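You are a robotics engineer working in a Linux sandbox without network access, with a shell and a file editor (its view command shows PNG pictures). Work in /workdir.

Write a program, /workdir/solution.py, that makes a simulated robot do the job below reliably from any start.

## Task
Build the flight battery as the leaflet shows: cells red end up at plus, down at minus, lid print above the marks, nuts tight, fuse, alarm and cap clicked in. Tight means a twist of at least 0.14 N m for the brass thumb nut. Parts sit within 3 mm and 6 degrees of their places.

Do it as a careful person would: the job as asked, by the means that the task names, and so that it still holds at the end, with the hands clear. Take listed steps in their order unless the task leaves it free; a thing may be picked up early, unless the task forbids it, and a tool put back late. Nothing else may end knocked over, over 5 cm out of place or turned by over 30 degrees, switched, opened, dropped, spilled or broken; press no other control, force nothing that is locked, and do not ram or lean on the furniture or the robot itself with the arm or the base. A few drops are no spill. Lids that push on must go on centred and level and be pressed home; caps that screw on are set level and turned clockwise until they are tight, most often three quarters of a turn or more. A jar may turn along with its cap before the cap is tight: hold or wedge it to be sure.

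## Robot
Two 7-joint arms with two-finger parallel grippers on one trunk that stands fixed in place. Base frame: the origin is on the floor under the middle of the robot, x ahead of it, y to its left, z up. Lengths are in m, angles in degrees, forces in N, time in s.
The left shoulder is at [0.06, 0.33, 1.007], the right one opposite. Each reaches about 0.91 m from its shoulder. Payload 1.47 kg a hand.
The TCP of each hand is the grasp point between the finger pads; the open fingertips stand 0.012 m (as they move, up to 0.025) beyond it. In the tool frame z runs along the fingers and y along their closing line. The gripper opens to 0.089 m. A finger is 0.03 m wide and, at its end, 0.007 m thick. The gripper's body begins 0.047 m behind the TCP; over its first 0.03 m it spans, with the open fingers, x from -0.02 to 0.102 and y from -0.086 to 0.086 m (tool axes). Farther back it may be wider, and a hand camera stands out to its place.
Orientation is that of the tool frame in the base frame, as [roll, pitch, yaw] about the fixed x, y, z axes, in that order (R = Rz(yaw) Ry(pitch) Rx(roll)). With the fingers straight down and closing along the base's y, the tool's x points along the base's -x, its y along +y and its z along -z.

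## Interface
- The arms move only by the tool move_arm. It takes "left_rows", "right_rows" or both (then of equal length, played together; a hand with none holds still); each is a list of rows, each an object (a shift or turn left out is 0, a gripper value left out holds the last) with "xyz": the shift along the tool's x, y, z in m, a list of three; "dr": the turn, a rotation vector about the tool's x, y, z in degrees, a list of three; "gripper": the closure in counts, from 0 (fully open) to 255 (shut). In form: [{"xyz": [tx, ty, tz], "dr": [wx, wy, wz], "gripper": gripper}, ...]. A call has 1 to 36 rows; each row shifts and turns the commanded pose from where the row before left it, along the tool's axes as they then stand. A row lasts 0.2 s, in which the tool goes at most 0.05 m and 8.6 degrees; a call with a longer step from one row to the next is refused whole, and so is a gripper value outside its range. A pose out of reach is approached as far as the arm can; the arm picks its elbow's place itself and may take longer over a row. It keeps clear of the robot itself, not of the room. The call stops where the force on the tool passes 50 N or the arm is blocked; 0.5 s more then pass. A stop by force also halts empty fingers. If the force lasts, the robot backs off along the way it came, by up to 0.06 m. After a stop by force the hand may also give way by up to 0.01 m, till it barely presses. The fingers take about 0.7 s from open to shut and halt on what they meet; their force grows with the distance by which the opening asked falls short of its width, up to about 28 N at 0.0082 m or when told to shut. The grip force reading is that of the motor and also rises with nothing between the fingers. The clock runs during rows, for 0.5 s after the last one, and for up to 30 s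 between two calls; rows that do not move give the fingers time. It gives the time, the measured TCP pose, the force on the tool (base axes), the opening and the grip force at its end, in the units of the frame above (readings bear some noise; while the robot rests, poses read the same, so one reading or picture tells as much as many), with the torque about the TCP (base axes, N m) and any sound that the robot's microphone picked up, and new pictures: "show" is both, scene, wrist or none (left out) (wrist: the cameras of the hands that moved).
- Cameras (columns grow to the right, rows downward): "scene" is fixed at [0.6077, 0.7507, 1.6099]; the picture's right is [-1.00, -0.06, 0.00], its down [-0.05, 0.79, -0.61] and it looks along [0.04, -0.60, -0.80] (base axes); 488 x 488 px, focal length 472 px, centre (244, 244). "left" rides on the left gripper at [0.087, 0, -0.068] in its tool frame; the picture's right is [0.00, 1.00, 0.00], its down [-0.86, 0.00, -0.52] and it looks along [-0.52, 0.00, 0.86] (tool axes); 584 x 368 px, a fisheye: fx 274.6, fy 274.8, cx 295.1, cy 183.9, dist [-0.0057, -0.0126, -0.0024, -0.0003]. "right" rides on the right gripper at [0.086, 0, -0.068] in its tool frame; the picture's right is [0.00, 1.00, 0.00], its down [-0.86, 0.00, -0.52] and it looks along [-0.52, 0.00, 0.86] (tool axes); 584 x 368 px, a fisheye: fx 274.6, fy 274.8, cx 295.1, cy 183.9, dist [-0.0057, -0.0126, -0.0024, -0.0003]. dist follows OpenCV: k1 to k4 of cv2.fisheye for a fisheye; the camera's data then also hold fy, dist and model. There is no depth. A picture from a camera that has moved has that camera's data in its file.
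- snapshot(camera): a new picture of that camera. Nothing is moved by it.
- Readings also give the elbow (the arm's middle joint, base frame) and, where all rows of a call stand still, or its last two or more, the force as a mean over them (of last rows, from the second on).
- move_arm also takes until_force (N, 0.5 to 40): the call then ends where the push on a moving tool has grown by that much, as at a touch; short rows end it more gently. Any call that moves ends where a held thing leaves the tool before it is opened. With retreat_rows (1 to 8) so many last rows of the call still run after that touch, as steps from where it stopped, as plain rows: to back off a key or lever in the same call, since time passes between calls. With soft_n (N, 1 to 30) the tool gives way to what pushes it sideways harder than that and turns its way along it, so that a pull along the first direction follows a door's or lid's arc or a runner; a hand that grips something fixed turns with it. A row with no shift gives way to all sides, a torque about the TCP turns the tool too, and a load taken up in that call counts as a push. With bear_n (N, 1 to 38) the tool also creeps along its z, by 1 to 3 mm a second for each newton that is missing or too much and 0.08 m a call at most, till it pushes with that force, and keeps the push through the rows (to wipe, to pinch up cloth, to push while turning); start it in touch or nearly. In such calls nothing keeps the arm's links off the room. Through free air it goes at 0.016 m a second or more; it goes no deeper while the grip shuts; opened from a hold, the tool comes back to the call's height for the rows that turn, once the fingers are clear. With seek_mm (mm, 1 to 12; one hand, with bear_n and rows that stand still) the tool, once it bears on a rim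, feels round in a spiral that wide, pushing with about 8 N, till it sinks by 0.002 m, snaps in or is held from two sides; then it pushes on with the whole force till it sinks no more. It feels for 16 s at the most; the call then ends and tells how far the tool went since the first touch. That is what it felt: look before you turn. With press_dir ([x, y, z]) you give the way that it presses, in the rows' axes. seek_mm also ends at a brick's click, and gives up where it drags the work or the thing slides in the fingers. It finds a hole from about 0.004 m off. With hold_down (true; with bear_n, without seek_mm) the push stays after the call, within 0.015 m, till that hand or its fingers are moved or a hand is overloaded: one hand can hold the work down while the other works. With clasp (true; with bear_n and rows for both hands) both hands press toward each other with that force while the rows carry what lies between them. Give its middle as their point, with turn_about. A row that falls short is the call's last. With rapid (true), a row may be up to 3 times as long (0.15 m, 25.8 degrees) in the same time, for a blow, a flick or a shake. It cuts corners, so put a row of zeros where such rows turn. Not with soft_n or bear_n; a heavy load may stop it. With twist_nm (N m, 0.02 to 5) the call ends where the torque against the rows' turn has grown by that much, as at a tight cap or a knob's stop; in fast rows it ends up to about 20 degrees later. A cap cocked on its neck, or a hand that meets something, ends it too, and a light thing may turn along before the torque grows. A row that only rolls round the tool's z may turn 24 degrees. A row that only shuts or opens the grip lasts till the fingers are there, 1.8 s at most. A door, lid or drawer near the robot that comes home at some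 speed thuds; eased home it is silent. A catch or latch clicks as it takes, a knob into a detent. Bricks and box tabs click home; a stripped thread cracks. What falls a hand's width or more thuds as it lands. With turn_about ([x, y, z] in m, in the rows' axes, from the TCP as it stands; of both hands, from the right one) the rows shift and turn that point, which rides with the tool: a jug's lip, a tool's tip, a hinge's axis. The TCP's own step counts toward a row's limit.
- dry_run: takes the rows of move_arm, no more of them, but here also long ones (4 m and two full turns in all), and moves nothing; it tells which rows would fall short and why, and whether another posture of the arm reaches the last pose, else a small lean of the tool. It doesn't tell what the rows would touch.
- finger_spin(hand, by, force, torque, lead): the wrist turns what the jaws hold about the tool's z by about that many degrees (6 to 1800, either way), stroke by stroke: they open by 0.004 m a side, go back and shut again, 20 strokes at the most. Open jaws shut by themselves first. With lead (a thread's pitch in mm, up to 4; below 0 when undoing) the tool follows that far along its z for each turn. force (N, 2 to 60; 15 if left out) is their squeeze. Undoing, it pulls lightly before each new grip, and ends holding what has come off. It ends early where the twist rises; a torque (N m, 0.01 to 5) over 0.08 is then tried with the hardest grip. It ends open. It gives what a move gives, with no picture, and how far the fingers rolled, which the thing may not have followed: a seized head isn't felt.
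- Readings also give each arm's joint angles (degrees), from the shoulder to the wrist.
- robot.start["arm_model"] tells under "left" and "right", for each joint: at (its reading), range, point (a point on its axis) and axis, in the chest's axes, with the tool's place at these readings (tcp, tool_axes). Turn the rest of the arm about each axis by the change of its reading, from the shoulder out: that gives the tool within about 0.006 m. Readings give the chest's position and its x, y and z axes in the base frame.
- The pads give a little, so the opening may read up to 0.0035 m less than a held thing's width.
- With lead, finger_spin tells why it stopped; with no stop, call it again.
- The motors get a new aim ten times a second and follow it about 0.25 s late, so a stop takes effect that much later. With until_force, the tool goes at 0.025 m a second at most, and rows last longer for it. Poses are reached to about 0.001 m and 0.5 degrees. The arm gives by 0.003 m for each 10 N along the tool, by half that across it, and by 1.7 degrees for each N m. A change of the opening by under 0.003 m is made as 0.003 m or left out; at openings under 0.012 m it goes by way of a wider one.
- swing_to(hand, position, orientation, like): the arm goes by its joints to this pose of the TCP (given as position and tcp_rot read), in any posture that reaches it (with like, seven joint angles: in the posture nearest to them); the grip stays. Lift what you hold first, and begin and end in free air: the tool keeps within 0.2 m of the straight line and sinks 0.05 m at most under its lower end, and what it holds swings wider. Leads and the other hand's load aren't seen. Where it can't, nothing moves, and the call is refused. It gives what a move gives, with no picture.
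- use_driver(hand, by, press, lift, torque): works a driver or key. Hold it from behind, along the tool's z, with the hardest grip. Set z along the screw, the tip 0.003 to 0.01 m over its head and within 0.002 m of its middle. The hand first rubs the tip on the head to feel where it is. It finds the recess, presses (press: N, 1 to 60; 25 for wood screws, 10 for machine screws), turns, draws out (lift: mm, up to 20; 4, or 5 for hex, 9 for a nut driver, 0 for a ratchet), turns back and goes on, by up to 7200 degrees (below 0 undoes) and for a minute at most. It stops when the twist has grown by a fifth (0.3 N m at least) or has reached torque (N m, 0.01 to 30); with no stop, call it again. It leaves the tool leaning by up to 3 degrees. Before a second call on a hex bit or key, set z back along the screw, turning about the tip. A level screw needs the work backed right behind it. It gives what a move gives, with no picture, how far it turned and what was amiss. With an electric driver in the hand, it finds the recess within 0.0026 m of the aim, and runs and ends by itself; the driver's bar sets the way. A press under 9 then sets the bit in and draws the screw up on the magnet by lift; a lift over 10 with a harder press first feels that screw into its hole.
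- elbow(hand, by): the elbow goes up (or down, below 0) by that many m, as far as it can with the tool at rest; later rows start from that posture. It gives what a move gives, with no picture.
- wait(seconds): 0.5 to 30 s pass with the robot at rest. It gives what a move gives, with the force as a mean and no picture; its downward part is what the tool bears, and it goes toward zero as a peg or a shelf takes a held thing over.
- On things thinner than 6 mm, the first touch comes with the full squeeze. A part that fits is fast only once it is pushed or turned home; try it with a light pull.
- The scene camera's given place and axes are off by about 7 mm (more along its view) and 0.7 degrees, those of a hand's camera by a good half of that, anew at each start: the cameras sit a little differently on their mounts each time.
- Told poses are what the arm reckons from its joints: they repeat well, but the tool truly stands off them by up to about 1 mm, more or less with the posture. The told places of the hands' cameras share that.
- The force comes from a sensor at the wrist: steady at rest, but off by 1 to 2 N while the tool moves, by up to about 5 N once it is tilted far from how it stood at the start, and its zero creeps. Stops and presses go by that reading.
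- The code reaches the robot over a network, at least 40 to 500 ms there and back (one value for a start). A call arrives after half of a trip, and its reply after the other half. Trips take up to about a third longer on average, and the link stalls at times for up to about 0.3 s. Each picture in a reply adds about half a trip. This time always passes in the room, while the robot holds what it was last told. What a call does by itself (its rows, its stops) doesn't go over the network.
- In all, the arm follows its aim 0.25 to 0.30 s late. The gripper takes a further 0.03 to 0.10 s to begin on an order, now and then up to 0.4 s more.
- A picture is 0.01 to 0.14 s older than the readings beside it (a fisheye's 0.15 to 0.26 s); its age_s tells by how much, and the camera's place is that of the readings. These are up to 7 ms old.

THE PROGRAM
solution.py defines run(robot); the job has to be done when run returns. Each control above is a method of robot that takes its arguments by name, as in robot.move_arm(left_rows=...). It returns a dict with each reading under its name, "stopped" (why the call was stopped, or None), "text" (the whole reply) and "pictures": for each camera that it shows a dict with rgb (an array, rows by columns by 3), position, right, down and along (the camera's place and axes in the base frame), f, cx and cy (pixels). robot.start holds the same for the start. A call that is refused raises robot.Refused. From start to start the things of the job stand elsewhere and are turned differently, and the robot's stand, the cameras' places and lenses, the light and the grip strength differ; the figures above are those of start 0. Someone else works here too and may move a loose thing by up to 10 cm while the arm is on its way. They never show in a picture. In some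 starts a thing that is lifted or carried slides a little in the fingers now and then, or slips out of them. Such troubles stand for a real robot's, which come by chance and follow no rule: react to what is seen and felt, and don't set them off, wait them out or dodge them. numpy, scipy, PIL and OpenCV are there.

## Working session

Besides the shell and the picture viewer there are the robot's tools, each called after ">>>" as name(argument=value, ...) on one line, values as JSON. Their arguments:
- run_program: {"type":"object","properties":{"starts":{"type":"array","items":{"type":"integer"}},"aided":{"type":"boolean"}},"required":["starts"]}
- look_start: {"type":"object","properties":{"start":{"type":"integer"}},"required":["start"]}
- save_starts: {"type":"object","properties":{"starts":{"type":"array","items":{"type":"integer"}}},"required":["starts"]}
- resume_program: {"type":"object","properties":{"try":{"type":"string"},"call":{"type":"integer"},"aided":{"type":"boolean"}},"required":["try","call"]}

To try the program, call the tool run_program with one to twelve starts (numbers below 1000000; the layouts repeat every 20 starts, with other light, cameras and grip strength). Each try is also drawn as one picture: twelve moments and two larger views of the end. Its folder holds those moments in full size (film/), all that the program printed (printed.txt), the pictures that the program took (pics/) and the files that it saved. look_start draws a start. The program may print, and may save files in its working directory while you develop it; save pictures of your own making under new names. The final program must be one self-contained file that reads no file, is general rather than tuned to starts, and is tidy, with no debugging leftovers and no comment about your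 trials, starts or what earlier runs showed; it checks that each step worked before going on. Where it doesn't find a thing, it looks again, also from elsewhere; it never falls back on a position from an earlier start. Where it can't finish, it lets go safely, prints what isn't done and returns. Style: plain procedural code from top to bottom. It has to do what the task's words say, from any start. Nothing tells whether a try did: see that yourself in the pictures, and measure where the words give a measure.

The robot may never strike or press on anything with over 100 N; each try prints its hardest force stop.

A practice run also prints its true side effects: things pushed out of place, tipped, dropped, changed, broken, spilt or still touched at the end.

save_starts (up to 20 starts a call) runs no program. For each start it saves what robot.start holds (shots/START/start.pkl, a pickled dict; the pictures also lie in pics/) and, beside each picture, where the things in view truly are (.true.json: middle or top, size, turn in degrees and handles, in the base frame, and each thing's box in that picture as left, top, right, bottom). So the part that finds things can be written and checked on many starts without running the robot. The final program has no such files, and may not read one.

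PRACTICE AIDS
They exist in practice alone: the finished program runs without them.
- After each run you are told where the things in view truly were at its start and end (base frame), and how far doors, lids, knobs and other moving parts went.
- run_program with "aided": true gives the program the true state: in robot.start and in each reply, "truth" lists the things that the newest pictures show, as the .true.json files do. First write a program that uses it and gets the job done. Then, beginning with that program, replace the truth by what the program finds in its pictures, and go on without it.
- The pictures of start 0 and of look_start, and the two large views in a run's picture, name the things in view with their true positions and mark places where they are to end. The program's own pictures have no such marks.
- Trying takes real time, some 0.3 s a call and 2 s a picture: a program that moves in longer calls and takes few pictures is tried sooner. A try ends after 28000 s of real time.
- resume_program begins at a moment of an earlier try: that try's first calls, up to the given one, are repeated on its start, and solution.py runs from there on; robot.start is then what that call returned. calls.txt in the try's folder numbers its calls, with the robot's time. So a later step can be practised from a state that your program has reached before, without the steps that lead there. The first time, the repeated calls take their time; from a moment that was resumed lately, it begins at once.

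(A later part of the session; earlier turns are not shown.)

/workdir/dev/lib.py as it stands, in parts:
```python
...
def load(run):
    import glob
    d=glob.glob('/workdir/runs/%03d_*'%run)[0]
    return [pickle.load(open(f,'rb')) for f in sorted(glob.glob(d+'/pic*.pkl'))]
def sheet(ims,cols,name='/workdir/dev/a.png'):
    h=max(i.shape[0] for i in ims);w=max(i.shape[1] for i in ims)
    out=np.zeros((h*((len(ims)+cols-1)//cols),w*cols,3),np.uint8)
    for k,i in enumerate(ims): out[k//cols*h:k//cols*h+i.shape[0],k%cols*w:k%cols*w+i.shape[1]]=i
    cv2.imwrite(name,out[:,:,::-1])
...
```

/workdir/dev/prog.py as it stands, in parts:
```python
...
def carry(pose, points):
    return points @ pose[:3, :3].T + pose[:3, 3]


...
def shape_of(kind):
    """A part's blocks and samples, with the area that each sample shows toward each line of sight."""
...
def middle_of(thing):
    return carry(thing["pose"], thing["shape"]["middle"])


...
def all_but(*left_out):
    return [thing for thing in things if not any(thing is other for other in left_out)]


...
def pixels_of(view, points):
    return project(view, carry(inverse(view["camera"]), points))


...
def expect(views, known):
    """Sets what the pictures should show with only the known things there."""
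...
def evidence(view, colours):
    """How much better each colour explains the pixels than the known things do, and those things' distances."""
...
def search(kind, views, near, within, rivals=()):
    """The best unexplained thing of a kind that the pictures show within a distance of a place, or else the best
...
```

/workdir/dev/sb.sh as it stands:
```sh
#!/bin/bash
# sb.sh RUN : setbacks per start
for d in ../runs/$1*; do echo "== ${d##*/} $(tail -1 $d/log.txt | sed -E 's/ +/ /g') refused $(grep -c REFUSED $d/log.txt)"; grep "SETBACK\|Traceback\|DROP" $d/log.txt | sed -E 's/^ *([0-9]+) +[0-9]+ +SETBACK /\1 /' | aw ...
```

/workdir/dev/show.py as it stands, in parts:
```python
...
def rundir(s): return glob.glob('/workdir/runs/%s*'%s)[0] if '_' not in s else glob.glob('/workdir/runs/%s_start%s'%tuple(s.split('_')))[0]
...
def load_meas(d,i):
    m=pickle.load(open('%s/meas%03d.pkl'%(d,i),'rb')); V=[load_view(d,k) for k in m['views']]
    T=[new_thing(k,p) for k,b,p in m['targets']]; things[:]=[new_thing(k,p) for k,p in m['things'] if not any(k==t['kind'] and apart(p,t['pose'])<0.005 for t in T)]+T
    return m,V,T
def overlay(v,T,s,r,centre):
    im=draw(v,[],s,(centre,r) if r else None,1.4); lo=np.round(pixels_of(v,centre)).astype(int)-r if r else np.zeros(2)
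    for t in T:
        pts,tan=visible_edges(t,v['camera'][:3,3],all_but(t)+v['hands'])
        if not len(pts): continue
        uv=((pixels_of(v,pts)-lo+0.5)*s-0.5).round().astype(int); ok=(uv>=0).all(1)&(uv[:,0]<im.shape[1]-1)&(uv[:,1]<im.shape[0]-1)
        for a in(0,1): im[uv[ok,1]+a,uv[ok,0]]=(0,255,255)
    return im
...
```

>>> run_program(starts=[701,708,709,710,711,713,714,717,718,719])

```text
start 701: the program ran to its end; ended at 2660 s after 1500 calls; force stops 0; side effects: none; picture: runs/038_start701/film.png
truly, at the start (base frame, m): pack base middle [0.649, 0.008, 0.8], turned 58.0 degrees; blue cell middle [0.658, 0.496, 0.775], turned -27.0 degrees; blue cell middle [0.59, 0.256, 0.783], turned -85.0 degrees; blue cell middle [0.682, 0.261, 0.783], turned -160.0 degrees; blue cell middle [0.65, 0.321, 0.783], turned -85.0 degrees; blue cell middle [0.567, 0.177, 0.783], turned 26.0 degrees; blue cell middle [0.66, 0.201, 0.783], turned -85.0 degrees; side panel middle [0.746, 0.269, 0.793], turned -85.0 degrees; side panel middle [0.815, 0.275, 0.793], turned -85.0 degrees; cell grid middle [0.778, 0.007, 0.752], turned 91.0 degrees; copper link middle [0.623, -0.451, 0.748], turned 79.0 degrees; copper link middle [0.645, -0.142, 0.756], turned 113.0 degrees; copper link middle [0.705, -0.352, 0.756], turned 118.0 degrees; pack lid middle [0.847, -0.276, 0.758], turned -99.0 degrees; brass thumb nut middle [0.525, -0.075, 0.747], turned 103.0 degrees; brass thumb nut middle [0.609, -0.28, 0.755], turned 171.0 degrees
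truly, at the end (base frame, m): pack base middle [0.612, 0.014, 0.8], turned 91.0 degrees; blue cell middle [0.613, -0.048, 0.781], turned 57.0 degrees; side panel middle [0.596, 0.014, 0.791], turned -89.0 degrees; side panel middle [0.628, 0.014, 0.791], turned -89.0 degrees; cell grid middle [0.612, 0.015, 0.823], turned 91.0 degrees; pack lid middle [0.612, 0.014, 0.846], turned 91.0 degrees; brass thumb nut middle [0.613, -0.075, 0.855], turned 23.0 degrees; brass thumb nut middle [0.611, 0.103, 0.855], turned 158.0 degrees; blade fuse middle [0.613, -0.027, 0.862], turned 91.0 degrees; voltage alarm middle [0.612, 0.014, 0.864], turned 90.0 degrees; dust cap middle [0.612, 0.053, 0.861], turned 91.0 degrees; cell rack middle [0.699, 0.265, 0.755], turned -85.0 degrees

start 708: the program ran to its end; ended at 2346 s after 1337 calls; force stops 0; side effects: none; picture: runs/038_start708/film.png
truly, at the start (base frame, m): pack base middle [0.652, 0.135, 0.8], turned -92.0 degrees; blue cell middle [0.635, 0.456, 0.783], turned 42.0 degrees; blue cell middle [0.621, 0.37, 0.783], turned -85.0 degrees; blue cell middle [0.686, 0.376, 0.783], turned -85.0 degrees; blue cell middle [0.68, 0.436, 0.783], turned -85.0 degrees; blue cell middle [0.609, 0.282, 0.783], turned -180.0 degrees; blue cell middle [0.691, 0.317, 0.783], turned -85.0 degrees; side panel middle [0.776, 0.385, 0.793], turned -85.0 degrees; side panel middle [0.846, 0.392, 0.793], turned -85.0 degrees; cell grid middle [0.746, -0.227, 0.76], turned -91.0 degrees; copper link middle [0.727, 0.157, 0.748], turned 126.0 degrees; copper link middle [0.592, -0.4, 0.748], turned -10.0 degrees; copper link middle [0.722, -0.075, 0.756], turned -111.0 degrees; pack lid middle [0.902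, -0.223, 0.755], turned -164.0 degrees; brass thumb nut middle [0.605, -0.074, 0.755], turned 85.0 degrees; brass thumb nut middle [0.56, -0.265, 0.755], turned -137.0 degrees
truly, at the end (base frame, m): pack base middle [0.613, 0.092, 0.8], turned -91.0 degrees; blue cell middle [0.612, 0.029, 0.781], turned -57.0 degrees; side panel middle [0.629, 0.09, 0.791], turned -91.0 degrees; side panel middle [0.597, 0.091, 0.791], turned -91.0 degrees; cell grid middle [0.612, 0.091, 0.823], turned -91.0 degrees; pack lid middle [0.613, 0.091, 0.846], turned -91.0 degrees; brass thumb nut middle [0.611, 0.003, 0.855], turned 69.0 degrees; brass thumb nut middle [0.615, 0.181, 0.855], turned 114.0 degrees; blade fuse middle [0.614, 0.132, 0.862], turned 89.0 degrees; voltage alarm middle [0.613, 0.091, 0.864], turned -91.0 degrees; dust cap middle [0.612, 0.052, 0.861], turned 88.0 degrees; cell rack middle [0.731, 0.381, 0.755], turned -85.0 degrees

start 709: the program ran to its end; ended at 3009 s after 1567 calls; force stops 0; side effects: none; picture: runs/038_start709/film.png
truly, at the start (base frame, m): pack base middle [0.69, 0.041, 0.8], turned -136.0 degrees; blue cell middle [0.667, 0.501, 0.775], turned -67.0 degrees; blue cell middle [0.62, 0.284, 0.783], turned -80.0 degrees; blue cell middle [0.683, 0.296, 0.783], turned -80.0 degrees; blue cell middle [0.673, 0.355, 0.783], turned -80.0 degrees; blue cell middle [0.63, 0.225, 0.783], turned -80.0 degrees; blue cell middle [0.694, 0.237, 0.783], turned -80.0 degrees; side panel middle [0.773, 0.313, 0.793], turned -80.0 degrees; side panel middle [0.842, 0.325, 0.793], turned -80.0 degrees; cell grid middle [0.695, -0.291, 0.76], turned -91.0 degrees; copper link middle [0.527, 0.074, 0.748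], turned -36.0 degrees; copper link middle [0.621, -0.434, 0.745], turned 2.0 degrees; copper link middle [0.766, -0.072, 0.748], turned -9.0 degrees; pack lid middle [0.76, -0.292, 0.758], turned -91.0 degrees; brass thumb nut middle [0.524, -0.052, 0.747], turned -52.0 degrees; brass thumb nut middle [0.504, -0.362, 0.755], turned 119.0 degrees
truly, at the end (base frame, m): pack base middle [0.603, 0.103, 0.8], turned -96.0 degrees; blue cell middle [0.609, 0.165, 0.781], turned -71.0 degrees; side panel middle [0.619, 0.103, 0.791], turned -96.0 degrees; side panel middle [0.587, 0.106, 0.791], turned -96.0 degrees; cell grid middle [0.602, 0.103, 0.823], turned -97.0 degrees; pack lid middle [0.602, 0.103, 0.846], turned -97.0 degrees; brass thumb nut middle [0.593, 0.015, 0.855], turned -88.0 degrees; brass thumb nut middle [0.613, 0.192, 0.855], turned 64.0 degrees; blade fuse middle [0.607, 0.144, 0.862], turned 83.0 degrees; voltage alarm middle [0.602, 0.103, 0.864], turned 84.0 degrees; dust cap middle [0.598, 0.065, 0.861], turned 83.0 degrees; fittings board middle [0.645, -0.29, 0.748], turned -91.0 degrees; cell rack middle [0.73, 0.342, 0.755], turned -80.0 degrees
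Not done: it does not get any further. Still to fit: nothing.

start 710: the program ran to its end; ended at 2298 s after 1305 calls; force stops 0; side effects: none; picture: runs/038_start710/film.png
truly, at the start (base frame, m): pack base middle [0.681, -0.031, 0.8], turned -176.0 degrees; blue cell middle [0.524, 0.228, 0.775], turned -39.0 degrees; blue cell middle [0.62, 0.212, 0.783], turned -74.0 degrees; blue cell middle [0.682, 0.231, 0.783], turned -74.0 degrees; blue cell middle [0.666, 0.288, 0.783], turned -74.0 degrees; blue cell middle [0.606, 0.15, 0.783], turned 46.0 degrees; blue cell middle [0.699, 0.173, 0.783], turned -74.0 degrees; side panel middle [0.77, 0.256, 0.793], turned -74.0 degrees; side panel middle [0.837, 0.275, 0.793], turned -74.0 degrees; cell grid middle [0.719, -0.256, 0.76], turned -86.0 degrees; copper link middle [0.846, -0.024, 0.748], turned 134.0 degrees; copper link middle [0.889, -0.252, 0.748], turned 37.0 degrees; copper link middle [0.591, -0.502, 0.748], turned 160.0 degrees; pack lid middle [0.771, -0.248, 0.758], turned -86.0 degrees; brass thumb nut middle [0.548, -0.252, 0.755], turned 150.0 degrees; brass thumb nut middle [0.575, -0.351, 0.755], turned -3.0 degrees
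truly, at the end (base frame, m): pack base middle [0.611, -0.001, 0.8], turned -120.0 degrees; blue cell middle [0.581, -0.055, 0.781], turned -43.0 degrees; side panel middle [0.625, -0.009, 0.791], turned -120.0 degrees; side panel middle [0.598, 0.008, 0.791], turned -120.0 degrees; cell grid middle [0.611, 0.0, 0.823], turned -120.0 degrees; pack lid middle [0.611, 0.0, 0.846], turned -120.0 degrees; brass thumb nut middle [0.655, 0.077, 0.855], turned 88.0 degrees; brass thumb nut middle [0.567, -0.078, 0.855], turned -34.0 degrees; blade fuse middle [0.632, 0.035, 0.862], turned 60.0 degrees; voltage alarm middle [0.611, 0.0, 0.864], turned 61.0 degrees; dust cap middle [0.592, -0.034, 0.861], turned 61.0 degrees; fittings board middle [0.671, -0.26, 0.748], turned -86.0 degrees

start 711: the program ran to its end; ended at 2985 s after 1837 calls; force stops 0; side effects: none; picture: runs/038_start711/film.png
truly, at the start (base frame, m): pack base middle [0.684, -0.04, 0.8], turned 12.0 degrees; blue cell middle [0.511, 0.325, 0.775], turned 117.0 degrees; blue cell middle [0.555, 0.173, 0.783], turned -88.0 degrees; blue cell middle [0.62, 0.175, 0.783], turned -88.0 degrees; blue cell middle [0.618, 0.235, 0.783], turned -88.0 degrees; blue cell middle [0.557, 0.113, 0.783], turned -88.0 degrees; blue cell middle [0.622, 0.115, 0.783], turned -88.0 degrees; side panel middle [0.711, 0.178, 0.793], turned -88.0 degrees; side panel middle [0.781, 0.18, 0.793], turned -88.0 degrees; cell grid middle [0.77, -0.286, 0.76], turned -89.0 degrees; copper link middle [0.53, 0.017, 0.748], turned 30.0 degrees; copper link middle [0.536, -0.11, 0.748], turned 5.0 degrees; copper link middle [0.507, -0.236, 0.748], turned 106.0 degrees; pack lid middle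 [0.895, -0.337, 0.75], turned 90.0 degrees; brass thumb nut middle [0.608, -0.323, 0.755], turned -87.0 degrees; brass thumb nut middle [0.512, -0.394, 0.747], turned -45.0 degrees
truly, at the end (base frame, m): pack base middle [0.626, -0.043, 0.8], turned 89.0 degrees; blue cell middle [0.624, -0.105, 0.781], turned 85.0 degrees; side panel middle [0.61, -0.044, 0.791], turned -91.0 degrees; cell grid middle [0.626, -0.043, 0.823], turned -91.0 degrees; pack lid middle [0.627, -0.043, 0.846], turned 89.0 degrees; brass thumb nut middle [0.628, 0.046, 0.855], turned -88.0 degrees; brass thumb nut middle [0.624, -0.132, 0.855], turned -134.0 degrees; blade fuse middle [0.626, -0.084, 0.862], turned 89.0 degrees; voltage alarm middle [0.627, -0.043, 0.864], turned 89.0 degrees; dust cap middle [0.203, 0.018, 0.052], turned -57.0 degrees; fittings board middle [0.72, -0.287, 0.748], turned -89.0 degrees; cell rack middle [0.609, 0.185, 0.755], turned -88.0 degrees
Not done: no loose cap is to be seen. Still to fit: 1 cap.

start 713: the program ran to its end; ended at 2814 s after 1466 calls; force stops 0; side effects: none; picture: runs/038_start713/film.png
truly, at the start (base frame, m): pack base middle [0.696, 0.075, 0.8], turned 108.0 degrees; blue cell middle [0.544, 0.369, 0.775], turned 131.0 degrees; blue cell middle [0.625, 0.348, 0.783], turned -87.0 degrees; blue cell middle [0.73, 0.345, 0.783], turned 132.0 degrees; blue cell middle [0.687, 0.411, 0.783], turned -87.0 degrees; blue cell middle [0.526, 0.289, 0.775], turned -31.0 degrees; blue cell middle [0.694, 0.292, 0.783], turned -87.0 degrees; side panel middle [0.781, 0.356, 0.793], turned -87.0 degrees; side panel middle [0.851, 0.36, 0.793], turned -87.0 degrees; cell grid middle [0.516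, -0.154, 0.752], turned 93.0 degrees; copper link middle [0.728, -0.119, 0.756], turned -119.0 degrees; copper link middle [0.532, 0.059, 0.748], turned -86.0 degrees; copper link middle [0.557, -0.441, 0.748], turned -31.0 degrees; pack lid middle [0.829, -0.247, 0.758], turned -97.0 degrees; brass thumb nut middle [0.611, -0.16, 0.755], turned -180.0 degrees; brass thumb nut middle [0.524, -0.304, 0.747], turned -71.0 degrees
truly, at the end (base frame, m): pack base middle [0.613, 0.016, 0.8], turned 90.0 degrees; blue cell middle [0.614, -0.047, 0.781], turned -32.0 degrees; side panel middle [0.597, 0.015, 0.791], turned -90.0 degrees; side panel middle [0.629, 0.016, 0.791], turned -90.0 degrees; cell grid middle [0.613, 0.016, 0.823], turned 90.0 degrees; pack lid middle [0.614, 0.016, 0.846], turned 90.0 degrees; brass thumb nut middle [0.613, 0.105, 0.855], turned -103.0 degrees; brass thumb nut middle [0.613, -0.073, 0.855], turned -155.0 degrees; blade fuse middle [0.614, -0.025, 0.863], turned 90.0 degrees; voltage alarm middle [0.614, 0.016, 0.864], turned 90.0 degrees; dust cap middle [0.614, 0.055, 0.861], turned 90.0 degrees; cell rack middle [0.735, 0.355, 0.755], turned -87.0 degrees

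start 714: the program ran to its end; ended at 2551 s after 1396 calls; force stops 0; side effects: none; picture: runs/038_start714/film.png
truly, at the start (base frame, m): pack base middle [0.587, 0.012, 0.8], turned -89.0 degrees; blue cell middle [0.521, 0.502, 0.775], turned 35.0 degrees; blue cell middle [0.62, 0.406, 0.783], turned -102.0 degrees; blue cell middle [0.684, 0.392, 0.783], turned -102.0 degrees; blue cell middle [0.696, 0.451, 0.783], turned -102.0 degrees; blue cell middle [0.607, 0.347, 0.783], turned -102.0 degrees; blue cell middle [0.671, 0.333, 0.783], turned -102.0 degrees; side panel middle [0.772, 0.373, 0.793], turned -102.0 degrees; side panel middle [0.841, 0.358, 0.793], turned -102.0 degrees; cell grid middle [0.697, 0.025, 0.752], turned 61.0 degrees; copper link middle [0.593, -0.36, 0.756], turned -128.0 degrees; copper link middle [0.729, -0.378, 0.756], turned -165.0 degrees; copper link middle [0.607, -0.437, 0.748], turned -118.0 degrees; pack lid middle [0.845, -0.284, 0.758], turned -70.0 degrees; brass thumb nut middle [0.519, -0.209, 0.747], turned 121.0 degrees; brass thumb nut middle [0.518, -0.344, 0.747], turned 145.0 degrees
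truly, at the end (base frame, m): pack base middle [0.55, 0.014, 0.8], turned -90.0 degrees; side panel middle [0.566, 0.014, 0.791], turned -90.0 degrees; side panel middle [0.534, 0.014, 0.791], turned -90.0 degrees; cell grid middle [0.55, 0.014, 0.823], turned 89.0 degrees; pack lid middle [0.55, 0.014, 0.846], turned -90.0 degrees; brass thumb nut middle [0.55, -0.075, 0.855], turned 139.0 degrees; brass thumb nut middle [0.551, 0.103, 0.855], turned 76.0 degrees; blade fuse middle [0.55, 0.055, 0.862], turned 90.0 degrees; voltage alarm middle [0.55, 0.014, 0.864], turned 90.0 degrees; dust cap middle [0.55, -0.025, 0.861], turned 89.0 degrees; cell rack middle [0.728, 0.383, 0.755], turned -102.0 degrees

start 717: the program ran to its end; ended at 2329 s after 1333 calls; force stops 0; side effects: none; picture: runs/038_start717/film.png
truly, at the start (base frame, m): pack base middle [0.656, -0.021, 0.8], turned -89.0 degrees; blue cell middle [0.597, 0.431, 0.775], turned 123.0 degrees; blue cell middle [0.602, 0.262, 0.783], turned -98.0 degrees; blue cell middle [0.728, 0.271, 0.783], turned 85.0 degrees; blue cell middle [0.675, 0.313, 0.783], turned -98.0 degrees; blue cell middle [0.594, 0.203, 0.783], turned -98.0 degrees; blue cell middle [0.658, 0.194, 0.783], turned -98.0 degrees; side panel middle [0.756, 0.241, 0.793], turned -98.0 degrees; side panel middle [0.826, 0.232, 0.793], turned -98.0 degrees; cell grid middle [0.802, -0.115, 0.757], turned -134.0 degrees; copper link middle [0.53, 0.075, 0.748], turned -73.0 degrees; copper link middle [0.504, -0.327, 0.748], turned 148.0 degrees; copper link middle [0.503, -0.192, 0.748], turned 58.0 degrees; pack lid middle [0.885, -0.296, 0.756], turned -8.0 degrees; brass thumb nut middle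 [0.578, -0.303, 0.755], turned -120.0 degrees; brass thumb nut middle [0.585, -0.377, 0.755], turned -52.0 degrees
truly, at the end (base frame, m): pack base middle [0.61, -0.001, 0.8], turned -90.0 degrees; blue cell middle [0.61, -0.063, 0.781], turned -68.0 degrees; side panel middle [0.594, -0.002, 0.791], turned -90.0 degrees; cell grid middle [0.61, -0.001, 0.823], turned -90.0 degrees; pack lid middle [0.61, 0.0, 0.846], turned -90.0 degrees; brass thumb nut middle [0.61, 0.088, 0.855], turned 175.0 degrees; brass thumb nut middle [0.61, -0.09, 0.855], turned 33.0 degrees; blade fuse middle [0.61, 0.041, 0.862], turned 90.0 degrees; voltage alarm middle [0.61, 0.0, 0.864], turned 90.0 degrees; dust cap middle [0.61, -0.039, 0.861], turned 89.0 degrees; fittings board middle [0.695, -0.302, 0.748], turned -85.0 degrees

start 718: the program ran to its end; ended at 2546 s after 1429 calls; force stops 0; side effects: none; picture: runs/038_start718/film.png
truly, at the start (base frame, m): pack base middle [0.7, 0.149, 0.8], turned -19.0 degrees; blue cell middle [0.595, 0.479, 0.783], turned -165.0 degrees; blue cell middle [0.596, 0.376, 0.783], turned -90.0 degrees; blue cell middle [0.661, 0.376, 0.783], turned -90.0 degrees; blue cell middle [0.661, 0.436, 0.783], turned -90.0 degrees; blue cell middle [0.549, 0.195, 0.775], turned -142.0 degrees; blue cell middle [0.661, 0.316, 0.783], turned -90.0 degrees; side panel middle [0.752, 0.377, 0.793], turned -90.0 degrees; side panel middle [0.822, 0.377, 0.793], turned -90.0 degrees; cell grid middle [0.76, -0.399, 0.76], turned 101.0 degrees; copper link middle [0.601, 0.023, 0.748], turned 41.0 degrees; copper link middle [0.618, -0.088, 0.748], turned 45.0 degrees; copper link middle [0.783, 0.019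, 0.748], turned -2.0 degrees; pack lid middle [0.829, -0.265, 0.758], turned -87.0 degrees; brass thumb nut middle [0.596, -0.116, 0.747], turned 71.0 degrees; brass thumb nut middle [0.498, -0.215, 0.747], turned -90.0 degrees
truly, at the end (base frame, m): pack base middle [0.597, 0.017, 0.8], turned 51.0 degrees; blue cell middle [0.558, -0.032, 0.781], turned -151.0 degrees; side panel middle [0.61, 0.008, 0.791], turned -129.0 degrees; cell grid middle [0.598, 0.017, 0.823], turned 51.0 degrees; pack lid middle [0.597, 0.017, 0.846], turned 51.0 degrees; brass thumb nut middle [0.653, 0.086, 0.855], turned 174.0 degrees; brass thumb nut middle [0.541, -0.052, 0.855], turned -172.0 degrees; blade fuse middle [0.571, -0.015, 0.862], turned -129.0 degrees; voltage alarm middle [0.597, 0.017, 0.864], turned 51.0 degrees; dust cap middle [0.622, 0.048, 0.861], turned -129.0 degrees; cell rack middle [0.707, 0.376, 0.755], turned -90.0 degrees

start 719: the program ran to its end; ended at 2366 s after 1304 calls; force stops 0; side effects: none; picture: runs/038_start719/film.png
truly, at the start (base frame, m): pack base middle [0.679, -0.069, 0.8], turned 149.0 degrees; blue cell middle [0.619, 0.443, 0.75], turned 177.0 degrees; blue cell middle [0.611, 0.276, 0.783], turned -97.0 degrees; blue cell middle [0.71, 0.282, 0.783], turned -90.0 degrees; blue cell middle [0.683, 0.327, 0.783], turned -97.0 degrees; blue cell middle [0.523, 0.119, 0.775], turned 21.0 degrees; blue cell middle [0.668, 0.208, 0.783], turned -97.0 degrees; side panel middle [0.766, 0.256, 0.793], turned -97.0 degrees; side panel middle [0.835, 0.248, 0.793], turned -97.0 degrees; cell grid middle [0.717, -0.541, 0.759], turned 77.0 degrees; copper link middle [0.815, 0.062, 0.748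], turned 135.0 degrees; copper link middle [0.505, -0.342, 0.748], turned -51.0 degrees; copper link middle [0.584, -0.466, 0.756], turned 151.0 degrees; pack lid middle [0.857, -0.358, 0.758], turned 5.0 degrees; brass thumb nut middle [0.55, -0.191, 0.747], turned -42.0 degrees; brass thumb nut middle [0.578, -0.405, 0.755], turned -123.0 degrees
truly, at the end (base frame, m): pack base middle [0.609, 0.001, 0.8], turned 90.0 degrees; blue cell middle [0.609, -0.061, 0.781], turned 6.0 degrees; side panel middle [0.592, 0.0, 0.791], turned -90.0 degrees; side panel middle [0.625, 0.0, 0.791], turned -90.0 degrees; cell grid middle [0.609, 0.001, 0.823], turned 90.0 degrees; pack lid middle [0.609, 0.001, 0.846], turned 90.0 degrees; brass thumb nut middle [0.609, -0.088, 0.855], turned -130.0 degrees; brass thumb nut middle [0.609, 0.09, 0.855], turned -88.0 degrees; blade fuse middle [0.609, -0.04, 0.862], turned 90.0 degrees; voltage alarm middle [0.609, 0.001, 0.864], turned 90.0 degrees; dust cap middle [0.609, 0.04, 0.861], turned 90.0 degrees; fittings board middle [0.716, -0.387, 0.748], turned -104.0 degrees
```

```bash
cd /workdir/dev; ./sb.sh 038; grep -n "rack" ../runs/038_start709/log.txt | grep -v "^.*is_there" | cut -c1-200 | head -24
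```

```text
== 038_start701 1500 2660 END real 1889 cpu 333 mem 236 refused 0
791 offer there is no clear way to the pack
== 038_start708 1337 2346 END real 1671 cpu 252 mem 230 refused 0
1077 press_home the fuse is not in its place
== 038_start709 1567 3009 END real 1978 cpu 328 mem 238 refused 0
1291 grasp the rack is not where it was
== 038_start710 1305 2298 END real 1646 cpu 263 mem 210 refused 0
405 grasp the fingers did not close on the grid; 458 offer the grid slipped out of the fingers
== 038_start711 1837 2985 END real 2095 cpu 403 mem 247 refused 0
463 pick the grid slipped out of the fingers; 1300 make_fast the cap does not click in; 1331 advance no loose cap is to be seen x10; 1613 inspect no camera gets near the cap; 1641 advance no loose cap is to be seen x8
== 038_start713 1466 2814 END real 1968 cpu 349 mem 243 refused 0
1280 grasp the fingers did not close on the cap x2
== 038_start714 1396 2551 END real 1803 cpu 298 mem 223 refused 0
724 align the panel slipped out of the fingers
== 038_start717 1332 2329 END real 1746 cpu 297 mem 202 refused 1
126 offer the cell slipped out of the fingers
== 038_start718 1429 2546 END real 1779 cpu 288 mem 212 refused 0
326 pick the cell slipped out of the fingers
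== 038_start719 1304 2366 END real 1660 cpu 263 mem 215 refused 0
84 set_down the base slipped out of the fingers
32:  53   70  < search(rack [0.7, 0.35] 0.3300) = rack[727.9 304.7 749.7] up[0. 0. 1.] yaw-79.6 m0.70 f0.60 3s
52:  53   70  measure#1 take_stock tray 1787/2069 d[-0.32 -0.07 -0.12] r[-0. -0.  0.]; rack 2505/3731 d[ 0.17  0.03 -0.21] r[-0. -0.  0.]
778: 721 1223  > slide_rack(rack[728.1 304.7 750. ] up[-0. -0.  1.] yaw-79.6 m0.70 f0.60)
779: 721 1223   > slide(rack[728.1 304.7 750. ] up[-0. -0.  1.] yaw-79.6 m0.70 f0.60 [panel[772.8 313.4 792.5] up[ 0.   -0.02  1.  ] yaw-79.6 m0.76 f0.81,panel[841.9 325.6 792.5] up[-0.01  0.01  1.  ]
780: 721 1223    < plan_transfer(rack[728.1 304.7 750. ] up[-0. -0.  1.] yaw-79.6 m0.70 f0.60 arr [0.0]) = plan(left c0.1 Y place lean 0 open 47/47) 3s
781: 721 1223    > grasp(rack[728.1 304.7 750. ] up[-0. -0.  1.] yaw-79.6 m0.70 f0.60 plan(left c0.1 Y place lean 0 open 47/47) [])
784: 730 1243     measure#91 grasp rack 543/712 d[-0.5  -0.79 -0.21] r[ 0.5 -0.2  0. ]
785: 730 1243     measure#92 grasp rack 574/711 d[-0.46 -0.78  0.13] r[ 0.6 -0.2 -0. ]
796: 738 1260  < slide_rack = None 4s
1430:1282 2482 > slide_rack(rack[623.7 303.9 750.2] up[-0. -0.  1.] yaw-79.6 m0.70 f0.60 0.0341)
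1431:1282 2482  > slide(rack[623.7 303.9 750.2] up[-0. -0.  1.] yaw-79.6 m0.70 f0.60 [nut[611.9 192.6 855.5] up[-0.  0.  1.] yaw-96.6 m0.78 f0.82] 0.0341)
1432:1282 2482   < plan_transfer(rack[623.7 303.9 750.2] up[-0. -0.  1.] yaw-79.6 m0.70 f0.60 arr [0.0]) = plan(left c0.1 X place lean 0 open 47/47) 
1433:1282 2482   > grasp(rack[623.7 303.9 750.2] up[-0. -0.  1.] yaw-79.6 m0.70 f0.60 plan(left c0.1 X place lean 0 open 47/47) [])
1436:1291 2498    measure#163 grasp rack 268/867 d[ 1.36 -0.96 -1.21] r[-2.  -1.2  0.2]
1437:1291 2498    SETBACK grasp the rack is not where it was
1456:1321 2542  < search(rack [0.7, 0.35] 0.3300) = rack[624.1 325.6 749.8] up[0. 0. 1.] yaw-81.8 m0.89 f0.68 3s
1457:1321 2542  measure#167 take_stock tray 2080/2294 d[-0.12  0.21 -0.11] r[ 0.  -0.1 -0. ]; rack 2763/4124 d[-0.06 -0.07 -0.14] r[-0. -0.  0.]
1459:1321 2542 > slide_rack(rack[624.  325.6 750. ] up[-0. -0.  1.] yaw-81.8 m0.89 f0.68 2.2624)
1460:1321 2542  > slide(rack[624.  325.6 750. ] up[-0. -0.  1.] yaw-81.8 m0.89 f0.68 [] 2.2624)
1461:1321 2542   < plan_transfer(rack[624.  325.6 750. ] up[-0. -0.  1.] yaw-81.8 m0.89 f0.68 arr [0.0]) = plan(left c0.1 Y place lean 0 open 47/47) 
1462:1321 2542   > grasp(rack[624.  325.6 750. ] up[-0. -0.  1.] yaw-81.8 m0.89 f0.68 plan(left c0.1 Y place lean 0 open 47/47) [])
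1465:1326 2555    measure#168 grasp rack 722/1108 d[ 0.22 -0.63 -1.48] r[0.1 0.4 0. ]
1466:1326 2555    measure#169 grasp rack 743/1102 d[ 0.37 -0.61 -0.1 ] r[ 0.5 -0.3 -0. ]
1477:1334 2572 < slide_rack = None 
```

```bash
cd /workdir/dev; n=$(grep -n "> advance(seat(cap" ../runs/038_start711/log.txt | head -1 | cut -d: -f1); sed -n "$n,+75p" ../runs/038_start711/log.txt | grep -v "is_there\|views" | cut -c1-210
```

```text
1200 2082 > advance(seat(cap [39.  0. 20.]))
1200 2082  > inspect(cap[ 650.7 -287.7  761. ] up[0.01 0.06 1.  ] yaw90.7 m0.86 f0.85)
1202 2084   . move_arm right [603.1 -43.1 922. ] F [1.5, 0.4, 2.7] T [-0.07, 0.42, -0.04] w88.4  
1215 2106  < inspect = [{},{},{}] 3s
1215 2106  < plan_transfer(cap[ 651.3 -287.9  761.4] up[-0.    0.01  1.  ] yaw90.6 m0.86 f0.85 arr [0.0, 0.0] [0.0, 0.0, 0.037]) = plan(right c1.0 X place lean 0 open 35/24) 4s
1215 2106  > pick(cap[ 651.3 -287.9  761.4] up[-0.    0.01  1.  ] yaw90.6 m0.86 f0.85 plan(right c1.0 X place lean 0 open 35/24))
1215 2106   > grasp(cap[ 651.3 -287.9  761.4] up[-0.    0.01  1.  ] yaw90.6 m0.86 f0.85 plan(right c1.0 X place lean 0 open 35/24))
1216 2106    . move_arm right [ 638.3 -317.6  822.7] F [-0.8, -0.4, 1.4] T [-0.05, -0.16, -0.05] w88.4  
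1219 2114    measure#165 grasp cap 95/113 d[1.09 0.37 2.08] r[-0.1 -0.4  0.2]
1219 2114    measure#166 grasp cap 428/535 d[0.33 0.43 0.55] r[ 0.6 -0.9 -0.4]
1220 2114    . move_arm right [ 651.3 -287.   836.7] F [0.3, -0.3, 0.9] T [0.03, 0.04, 0.01] w35.2  
1222 2116    . move_arm right [ 652.1 -288.2  793.3] F [0.5, -0.4, 0.7] T [0.05, 0.08, 0.0] w35.2  
1223 2120    . move_arm right [ 651.2 -287.8  787.4] F [0.1, -0.2, 1.3] T [0.01, 0.01, 0.0] w35.2  
1224 2121    . move_arm right [ 651.2 -287.7  787.4] F [0.1, -0.3, 1.2] T [0.02, 0.01, 0.01] w18.9  
1224 2122   < grasp = 0.7000 
1226 2125  < pick = None 
1226 2125  > insert(plan(right c1.0 X place lean 0 open 35/24) seat(cap [39.  0. 20.]) P[39.  0. 20.] z[0. 0. 1.] x[ 1. -0.  0.])
1226 2125   > offer(right seat(cap [39.  0. 20.]) P[39.  0. 20.] z[0. 0. 1.] x[ 1. -0.  0.])
1231 2130    > watch(right seat(cap [39.  0. 20.]) P[39.  0. 20.] z[0. 0. 1.] x[ 1. -0.  0.])
1232 2135    < watch = True 
1232 2135    > align([right,left] seat(cap [39.  0. 20.]) P[39.  0. 20.] z[0. 0. 1.] x[ 1. -0.  0.] 0.0240)
1236 2137     measure#168 measure_held cap 90/135 d[-0.56  0.    0.81] r[0.1 1.2 0.1]; lid 423/502 d[-0.59  0.18 -0.61] r[-0.   0.1  0. ]
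1236 2137     < follow_slide(right) = None 
1236 2137     measure#169 measure_held cap 57/93 d[ 0.17  0.07 -0.41] r[-0.1 -2.  -0. ]; lid 412/499 d[-0.62  0.05 -0.44] r[-0.   0.1  0.1]
1236 2137     < misfit(cap[625.6  -4.7 883.5] up[-0.    0.02  1.  ] yaw89.1 m0.86 f0.85 P[625.6  -3.8 879.4] z[0. 0. 1.] x[ 0.02  1.   -0.  ]) = 0.0010 
1236 2137    < align = None 
1236 2137   < offer = [right,left] 2s
1236 2137   > lower_in([right,left] seat(cap [39.  0. 20.]) P[39.  0. 20.] z[0. 0. 1.] x[ 1. -0.  0.])
1236 2137    > align([right,left] seat(cap [39.  0. 20.]) P[39.  0. 20.] z[0. 0. 1.] x[ 1. -0.  0.] 0.0120)
1240 2140     measure#170 measure_held cap 63/129 d[ 0.24  0.09 -0.16] r[-0.1 -5.  -0.1]; lid 341/438 d[-0.08 -0.15 -0.72] r[-0.   0.1  0.1]
1240 2140     < follow_slide(right) = None 
1240 2140     measure#171 measure_held cap 52/93 d[-0.01  0.13 -0.35] r[-0.1 -0.9 -0.1]; lid 350/448 d[ 0.07 -0.21 -0.51] r[-0.   0.1  0.1]
1240 2140     < misfit(cap[629.2  -4.4 872.8] up[-0.    0.71  0.7 ] yaw88.9 m0.86 f0.85 P[625.5  -4.  867.5] z[0. 0. 1.] x[ 0.02  1.   -0.  ]) = 0.0134 
1244 2144     measure#172 measure_held cap 79/173 d[ 1.53 -0.1  -1.91] r[ 0.  -3.2 -0.1]; lid 221/340 d[-0.53  0.38 -0.01] r[-0.   0.   0.4]
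1244 2144     < follow_slide(right) = None 
1244 2144     measure#173 measure_held cap 85/132 d[ 0.84 -0.    2.09] r[ 0.1  6.4 -0.1]; lid 263/307 d[-0.05  0.02 -0.52] r[-0.   0.  -0.1]
1244 2144     < misfit(cap[628.1  -5.  861.3] up[-0.   -0.14  0.99] yaw88.9 m0.86 f0.85 P[625.3  -4.1 867.5] z[0. 0. 1.] x[ 0.02  1.   -0.  ]) = 0.0045 
1248 2147     measure#174 measure_held cap 69/158 d[ 1.09 -0.06  0.24] r[-0.  -3.7 -0.1]; lid 263/333 d[-0.22  0.38 -0.18] r[-0.   0.   0.2]
1248 2147     < follow_slide(right) = None 
1248 2147     measure#175 measure_held cap 116/217 d[-1.36 -0.13  3.68] r[ 0.1 -0.3  0.1]; lid 285/312 d[ 0.    0.35 -0.5 ] r[-0.  0. -0.]
1248 2147     < misfit(cap[626.5  -5.  858.6] up[ 0.  -0.1  1. ] yaw89.5 m0.86 f0.85 P[625.3  -3.7 867.5] z[0. 0. 1.] x[ 0.02  1.   -0.  ]) = 0.0027 
1252 2150     measure#176 measure_held cap 123/243 d[ 1.96 -0.09  1.21] r[0.  2.9 0.1]; lid 304/365 d[-0.12  0.11 -0.32] r[-0.   0.   0.2]
1252 2150     < follow_slide(right) = None 
1252 2150     measure#177 measure_held cap 73/139 d[ 2.73 -0.1   2.33] r[0.1 4.2 0.1]; lid 329/382 d[ 0.02  0.05 -0.5 ] r[-0.   0.   0.1]
1252 2150    < align = None 3s
1254 2153    . move_arm right [606.6  -3.3 883.6] F [0.9, 0.5, 3.7] T [-0.11, 0.39, -0.08] w18.9 stopped in row 12 (right hand): TOUCH 
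1254 2156    < height_over(cap[625.1  -3.7 864.4] up[0. 0. 1.] yaw88.9 m0.86 f0.85 seat(cap [39.  0. 20.])) = 0.0043 
1254 2156    > press(right 0.8793 0.0043 26)
1257 2158     . move_arm right [606.4  -3.3 883.2] F [-0.7, 0.3, 6.7] T [-0.1, 0.43, -0.06] w18.9  
1258 2158     . move_arm right [606.5  -3.  882.9] F [-0.4, -0.1, 7.8] T [-0.1, 0.4, -0.06] w18.9  
1259 2159     . move_arm right [606.3  -3.  882.5] F [-1.2, 0.3, 9.0] T [-0.1, 0.42, -0.06] w18.9  
1260 2160     . move_arm right [605.8  -3.1 882.1] F [-0.8, 0.2, 10.1] T [-0.1, 0.35, -0.06] w18.9  
1261 2161     . move_arm right [605.7  -3.1 882. ] F [-1.0, 0.1, 11.4] T [-0.12, 0.33, -0.08] w18.9  
1262 2161     . move_arm right [605.8  -3.  882. ] F [-1.7, 0.0, 12.9] T [-0.14, 0.32, -0.09] w18.9  
1263 2162     . move_arm right [605.6  -3.1 881.9] F [-0.2, 0.9, 13.0] T [-0.14, 0.2, -0.09] w18.9  
1264 2163     . move_arm right [605.5  -3.2 881.8] F [-0.2, 0.6, 14.2] T [-0.13, 0.19, -0.08] w18.9  
1265 2164     . move_arm right [605.6  -3.1 881.7] F [-0.8, 0.3, 15.5] T [-0.15, 0.17, -0.1] w18.9  
1266 2165     . move_arm right [605.5  -3.  881.6] F [-0.7, -0.4, 18.0] T [-0.19, 0.11, -0.12] w18.9  
1267 2165     . move_arm right [605.4  -3.  881.6] F [0.2, 0.0, 18.7] T [-0.16, 0.1, -0.1] w18.9  
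1268 2166     . move_arm right [605.4  -2.9 881.5] F [-0.3, -0.3, 20.0] T [-0.18, 0.08, -0.11] w18.9  
1269 2167     . move_arm right [605.5  -2.9 881.5] F [-0.9, -0.6, 21.4] T [-0.19, 0.09, -0.12] w18.9  
1270 2168     . move_arm right [605.4  -2.9 881.4] F [-0.9, -0.1, 22.2] T [-0.17, 0.05, -0.1] w18.9  
1271 2169     . move_arm right [605.2  -2.9 881.2] F [-0.1, 0.2, 22.5] T [-0.2, 0.01, -0.11] w18.9  
1272 2169     . move_arm right [604.7  -2.8 880.2] F [-1.0, 0.1, 23.2] T [-0.21, 0.02, -0.13] w18.9  
1273 2170     . move_arm right [604.3  -2.9 878.5] F [-1.1, 0.1, 22.7] T [-0.21, -0.01, -0.12] w18.9  
```

```bash
cd /workdir/dev; n=$(grep -n "> advance(seat(cap" ../runs/038_start711/log.txt | head -1 | cut -d: -f1); sed -n "$((n+76)),+28p" ../runs/038_start711/log.txt | grep -v "is_there\|views" | cut -c1-190; python3 show.py 038_711 3.2 52 m168 m170 m171 m172 m174 m176
```

```text
1274 2171     . move_arm right [603.8  -3.  877.3] F [-1.6, 1.0, 22.9] T [-0.16, -0.02, -0.1] w18.9  
1275 2172     . move_arm right [603.6  -3.  876.9] F [-0.9, -0.3, 24.6] T [-0.22, -0.04, -0.08] w18.9  
1276 2172     . move_arm right [603.5  -3.  876.9] F [-0.1, 0.6, 25.6] T [-0.23, -0.03, -0.11] w18.9  
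1277 2173     . move_arm right [603.5  -3.  876.9] F [-0.5, 0.1, 27.0] T [-0.25, -0.03, -0.1] w18.9  
1278 2174     . move_arm right [603.6  -3.  876.9] F [-1.1, -0.3, 28.5] T [-0.28, -0.02, -0.1] w18.9  
1279 2175     . move_arm right [603.3  -3.  876.8] F [0.9, 0.4, 28.9] T [-0.25, -0.08, -0.1] w18.9  
1280 2176     . move_arm right [603.3  -3.  876.8] F [0.7, 0.2, 30.4] T [-0.27, -0.06, -0.09] w18.9  
1281 2176     . move_arm right [603.7  -3.1 877.5] F [-0.3, 0.6, 5.4] T [-0.13, 0.33, -0.09] w18.9  
1281 2179    < press = -0.0025 
1281 2179   < lower_in = None 3s
1281 2179   > let_go(right 0.0240)
1282 2179    . move_arm right [604.   -3.8 876.8] F [0.9, 1.4, 3.3] T [-0.13, 0.34, -0.09] w24.1  heard: thud
1283 2180    . move_arm right [603.5  -4.  921.6] F [0.9, 1.0, 2.2] T [-0.15, 0.31, -0.1] w24.1  heard: thud
1283 2181   < let_go = None 
1286 2182    < height_over(cap[622.8  -3.3 859. ] up[ 0.01 -0.03  1.  ] yaw89.3 m0.86 f0.85 seat(cap [39.  0. 20.])) = -0.0012 
1286 2182    measure#178 sits cap 110/199 d[ 1.45  0.   -1.12] r[ 0.1 -2.9  0.1]; lid 331/357 d[ 0.85  0.57 -0.16] r[-0.   0.  -0.2]
1286 2182    < height_over(cap[626.7  -3.8 859.5] up[ 0.   -0.05  1.  ] yaw89.2 m0.86 f0.85 seat(cap [39.  0. 20.])) = -0.0009 
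1286 2182   < sits(cap[622.8  -3.3 859. ] up[ 0.01 -0.03  1.  ] yaw89.3 m0.86 f0.85 seat(cap [39.  0. 20.]) [[0.0001, 0.0001, 0.0001, 0.0009, 0.0009, 0.0009],[0.0015, 0.0015, 0.0015, 0.0052,
1286 2182  < insert = None 6s
1286 2182  > make_fast(cap[626.7  -3.8 859.5] up[ 0.   -0.05  1.  ] yaw89.2 m0.86 f0.85 seat(cap [39.  0. 20.]))
1286 2182   > press_home(cap[626.7  -3.8 859.5] up[ 0.   -0.05  1.  ] yaw89.2 m0.86 f0.85 seat(cap [39.  0. 20.]))
1288 2186    . move_arm right [603.5  -3.9 921.5] F [1.4, 0.8, 2.6] T [-0.12, 0.39, -0.08] w59.9  
1289 2190    < height_over(cap[626.7  -3.8 859.5] up[ 0.   -0.05  1.  ] yaw89.2 m0.86 f0.85 seat(cap [39.  0. 20.])) = -0.0009 
1291 2191     < height_over(cap[626.7  -3.8 859.5] up[ 0.   -0.05  1.  ] yaw89.2 m0.86 f0.85 seat(cap [39.  0. 20.])) = -0.0009 
1291 2191     measure#179 sits cap 53/105 d[ 0.89 -1.1   0.44] r[0.1 0.6 0. ]; lid 137/139 d[ 1.17  0.06 -0.03] r[-0.  -0.  -0.1]
1291 2191     < height_over(cap[627.1  -4.4 861.1] up[0.   0.01 1.  ] yaw88.9 m0.86 f0.85 seat(cap [39.  0. 20.])) = 0.0005 
1291 2191    < sits(cap[626.7  -3.8 859.5] up[ 0.   -0.05  1.  ] yaw89.2 m0.86 f0.85 seat(cap [39.  0. 20.]) [[0.0001, 0.0001, 0.0001, 0.0009, 0.0009, 0.0009],[0.0015, 0.0015, 0.0015, 0.0052
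```

View /workdir/dev/a.png

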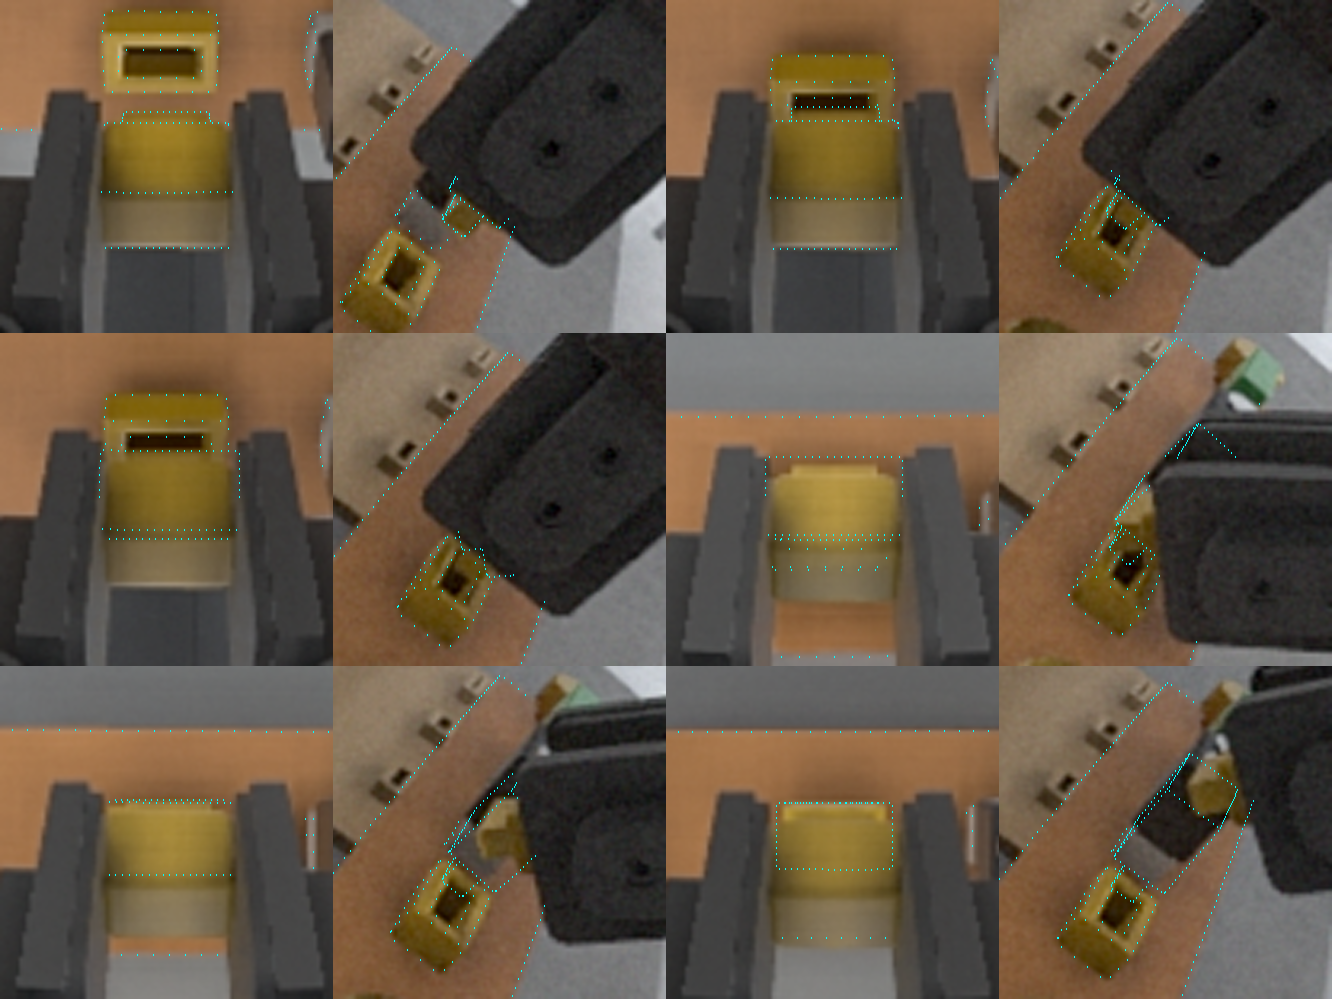

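```bash
cd /workdir/dev; cat > t54.py <<'EOF'
from show import *
import re
rows=[]
for d in sorted(glob.glob('/workdir/runs/03[4578]_*')):
    L=[l for l in open(d+'/log.txt')]
    ms=[(i,int(m[1]),m[2],int(m[3]),int(m[4])) for i,l in enumerate(L) if (m:=re.search(r'measure#(\d+) measure_held (\w+) (\d+)/(\d+)',l))]
    for a,b in zip(ms,ms[1:]):
        if b[0]==a[0]+2 and 'follow_slide' in L[a[0]+1]:
            A,B=(pickle.load(open('%s/meas%03d.pkl'%(d,k[1]),'rb')) for k in(a,b))
            k,p0,pa=A['targets'][0]; pb=B['targets'][0][2]
            c=shape_of(k)['corners']; df=lambda p,q:np.linalg.norm(carry(p,c)-carry(q,c),axis=1).max()*1000
            rows.append((d[-12:].replace('_start','_'),a[1],k,len(A['views']),a[3],a[4],b[3],b[4],df(p0,pa),df(p0,pb),df(pa,pb)))
print(len(rows))
for r in sorted(rows,key=lambda r:r[2]):
    sa,sb=r[4]/(r[5]+5),r[6]/(r[7]+5)
    if r[10]>2.5 and sb>sa: print('%s m%d %s v%d %d/%d %d/%d'%r[:8],'%.2f %.2f'%(sa,sb),'moved %.1f %.1f diff %.1f'%r[8:])
print('lost',sum(r[10]>2.5 and r[6]/(r[7]+5)<=r[4]/(r[5]+5) for r in rows))
EOF
python3 t54.py
```

```text
840
038_711 m170 cap v2 63/129 52/93 0.47 0.53 moved 1.3 12.9 diff 13.7
038_711 m172 cap v2 79/173 85/132 0.44 0.62 moved 3.0 12.3 diff 9.8
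038_711 m174 cap v2 69/158 116/217 0.42 0.52 moved 1.9 14.3 diff 14.2
038_711 m176 cap v2 123/243 73/139 0.50 0.51 moved 2.9 23.2 diff 21.5
037_602 m89 cell v1 132/187 187/240 0.69 0.76 moved 3.1 9.8 diff 8.9
037_612 m37 cell v1 80/141 85/143 0.55 0.57 moved 1.5 5.4 diff 4.2
038_719 m74 grid v2 459/872 635/892 0.52 0.71 moved 4.2 8.4 diff 4.2
037_607 m81 link v1 57/78 64/79 0.69 0.76 moved 1.9 4.6 diff 5.1
038_709 m73 link v1 37/76 55/107 0.46 0.49 moved 2.3 20.5 diff 19.1
034_415 m124 nut v2 76/172 104/145 0.43 0.69 moved 5.0 4.1 diff 8.8
034_415 m130 nut v2 80/177 96/142 0.44 0.65 moved 5.2 5.4 diff 10.5
034_415 m143 nut v2 75/136 106/137 0.53 0.75 moved 0.8 4.9 diff 4.3
035_502 m197 nut v1 54/98 98/106 0.52 0.88 moved 2.9 7.0 diff 4.1
035_504 m206 nut v1 56/95 56/93 0.56 0.57 moved 2.1 19.2 diff 17.4
035_516 m186 nut v2 93/143 99/147 0.63 0.65 moved 1.0 4.4 diff 4.2
035_518 m335 nut v1 55/139 57/85 0.38 0.63 moved 3.6 19.2 diff 18.7
037_603 m135 nut v1 58/95 90/102 0.58 0.84 moved 2.3 5.3 diff 3.0
037_604 m127 nut v1 62/108 71/113 0.55 0.60 moved 1.3 4.3 diff 3.1
037_604 m147 nut v2 77/148 70/123 0.50 0.55 moved 1.1 2.8 diff 3.9
037_608 m174 nut v2 95/160 105/158 0.58 0.64 moved 2.3 5.5 diff 3.3
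037_618 m156 nut v1 76/108 86/110 0.67 0.75 moved 2.7 9.2 diff 6.8
037_618 m164 nut v1 72/109 53/74 0.63 0.67 moved 2.1 11.9 diff 10.1
038_708 m127 nut v2 138/206 139/205 0.65 0.66 moved 1.5 4.0 diff 2.6
038_710 m140 nut v1 28/101 84/118 0.26 0.68 moved 1.7 12.6 diff 13.2
038_718 m160 nut v1 66/86 67/86 0.73 0.74 moved 3.5 6.8 diff 3.3
035_503 m182 panel v2 200/276 223/285 0.71 0.77 moved 6.7 8.9 diff 3.0
037_618 m98 panel v2 37/189 167/212 0.19 0.77 moved 0.7 70.1 diff 70.6
038_717 m109 panel v2 178/209 216/240 0.83 0.88 moved 6.2 9.1 diff 3.1
lost 295
```

```bash
cd /workdir/dev; cat > t55.py <<'EOF'
from show import *
ims=[]
for run,i in [('038_711',170),('037_618',210),('038_709',73),('035_518',335),('035_504',206),('037_618',164)]:
    d=rundir(run); m,V,T=load_meas(d,i); t=T[0]; pb=pickle.load(open('%s/meas%03d.pkl'%(d,i+1),'rb'))['targets'][0][2]
    expect(V,all_but(t)); col=t['shape']['blocks'][-1 if t['kind']=='link' else 0]['colour']
    for v in V:
        c=middle_of(t); lo=np.round(pixels_of(v,c)).astype(int)-45
        ims.append(overlay(v,[t],2.5,45,c)); pa=t['pose']; t['pose']=pb; ims.append(overlay(v,[t],2.5,45,c)); t['pose']=pa
        (g,),_=evidence(v,[col]); g=g[max(lo[1],0):lo[1]+90,max(lo[0],0):lo[0]+90]
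        ims.append(cv2.resize(np.dstack([(127+127*g).astype(np.uint8)]*3),ims[-1].shape[1::-1],interpolation=cv2.INTER_NEAREST))
lib.sheet(ims,6)
EOF
python3 t55.py
```

```text
(no output)
```

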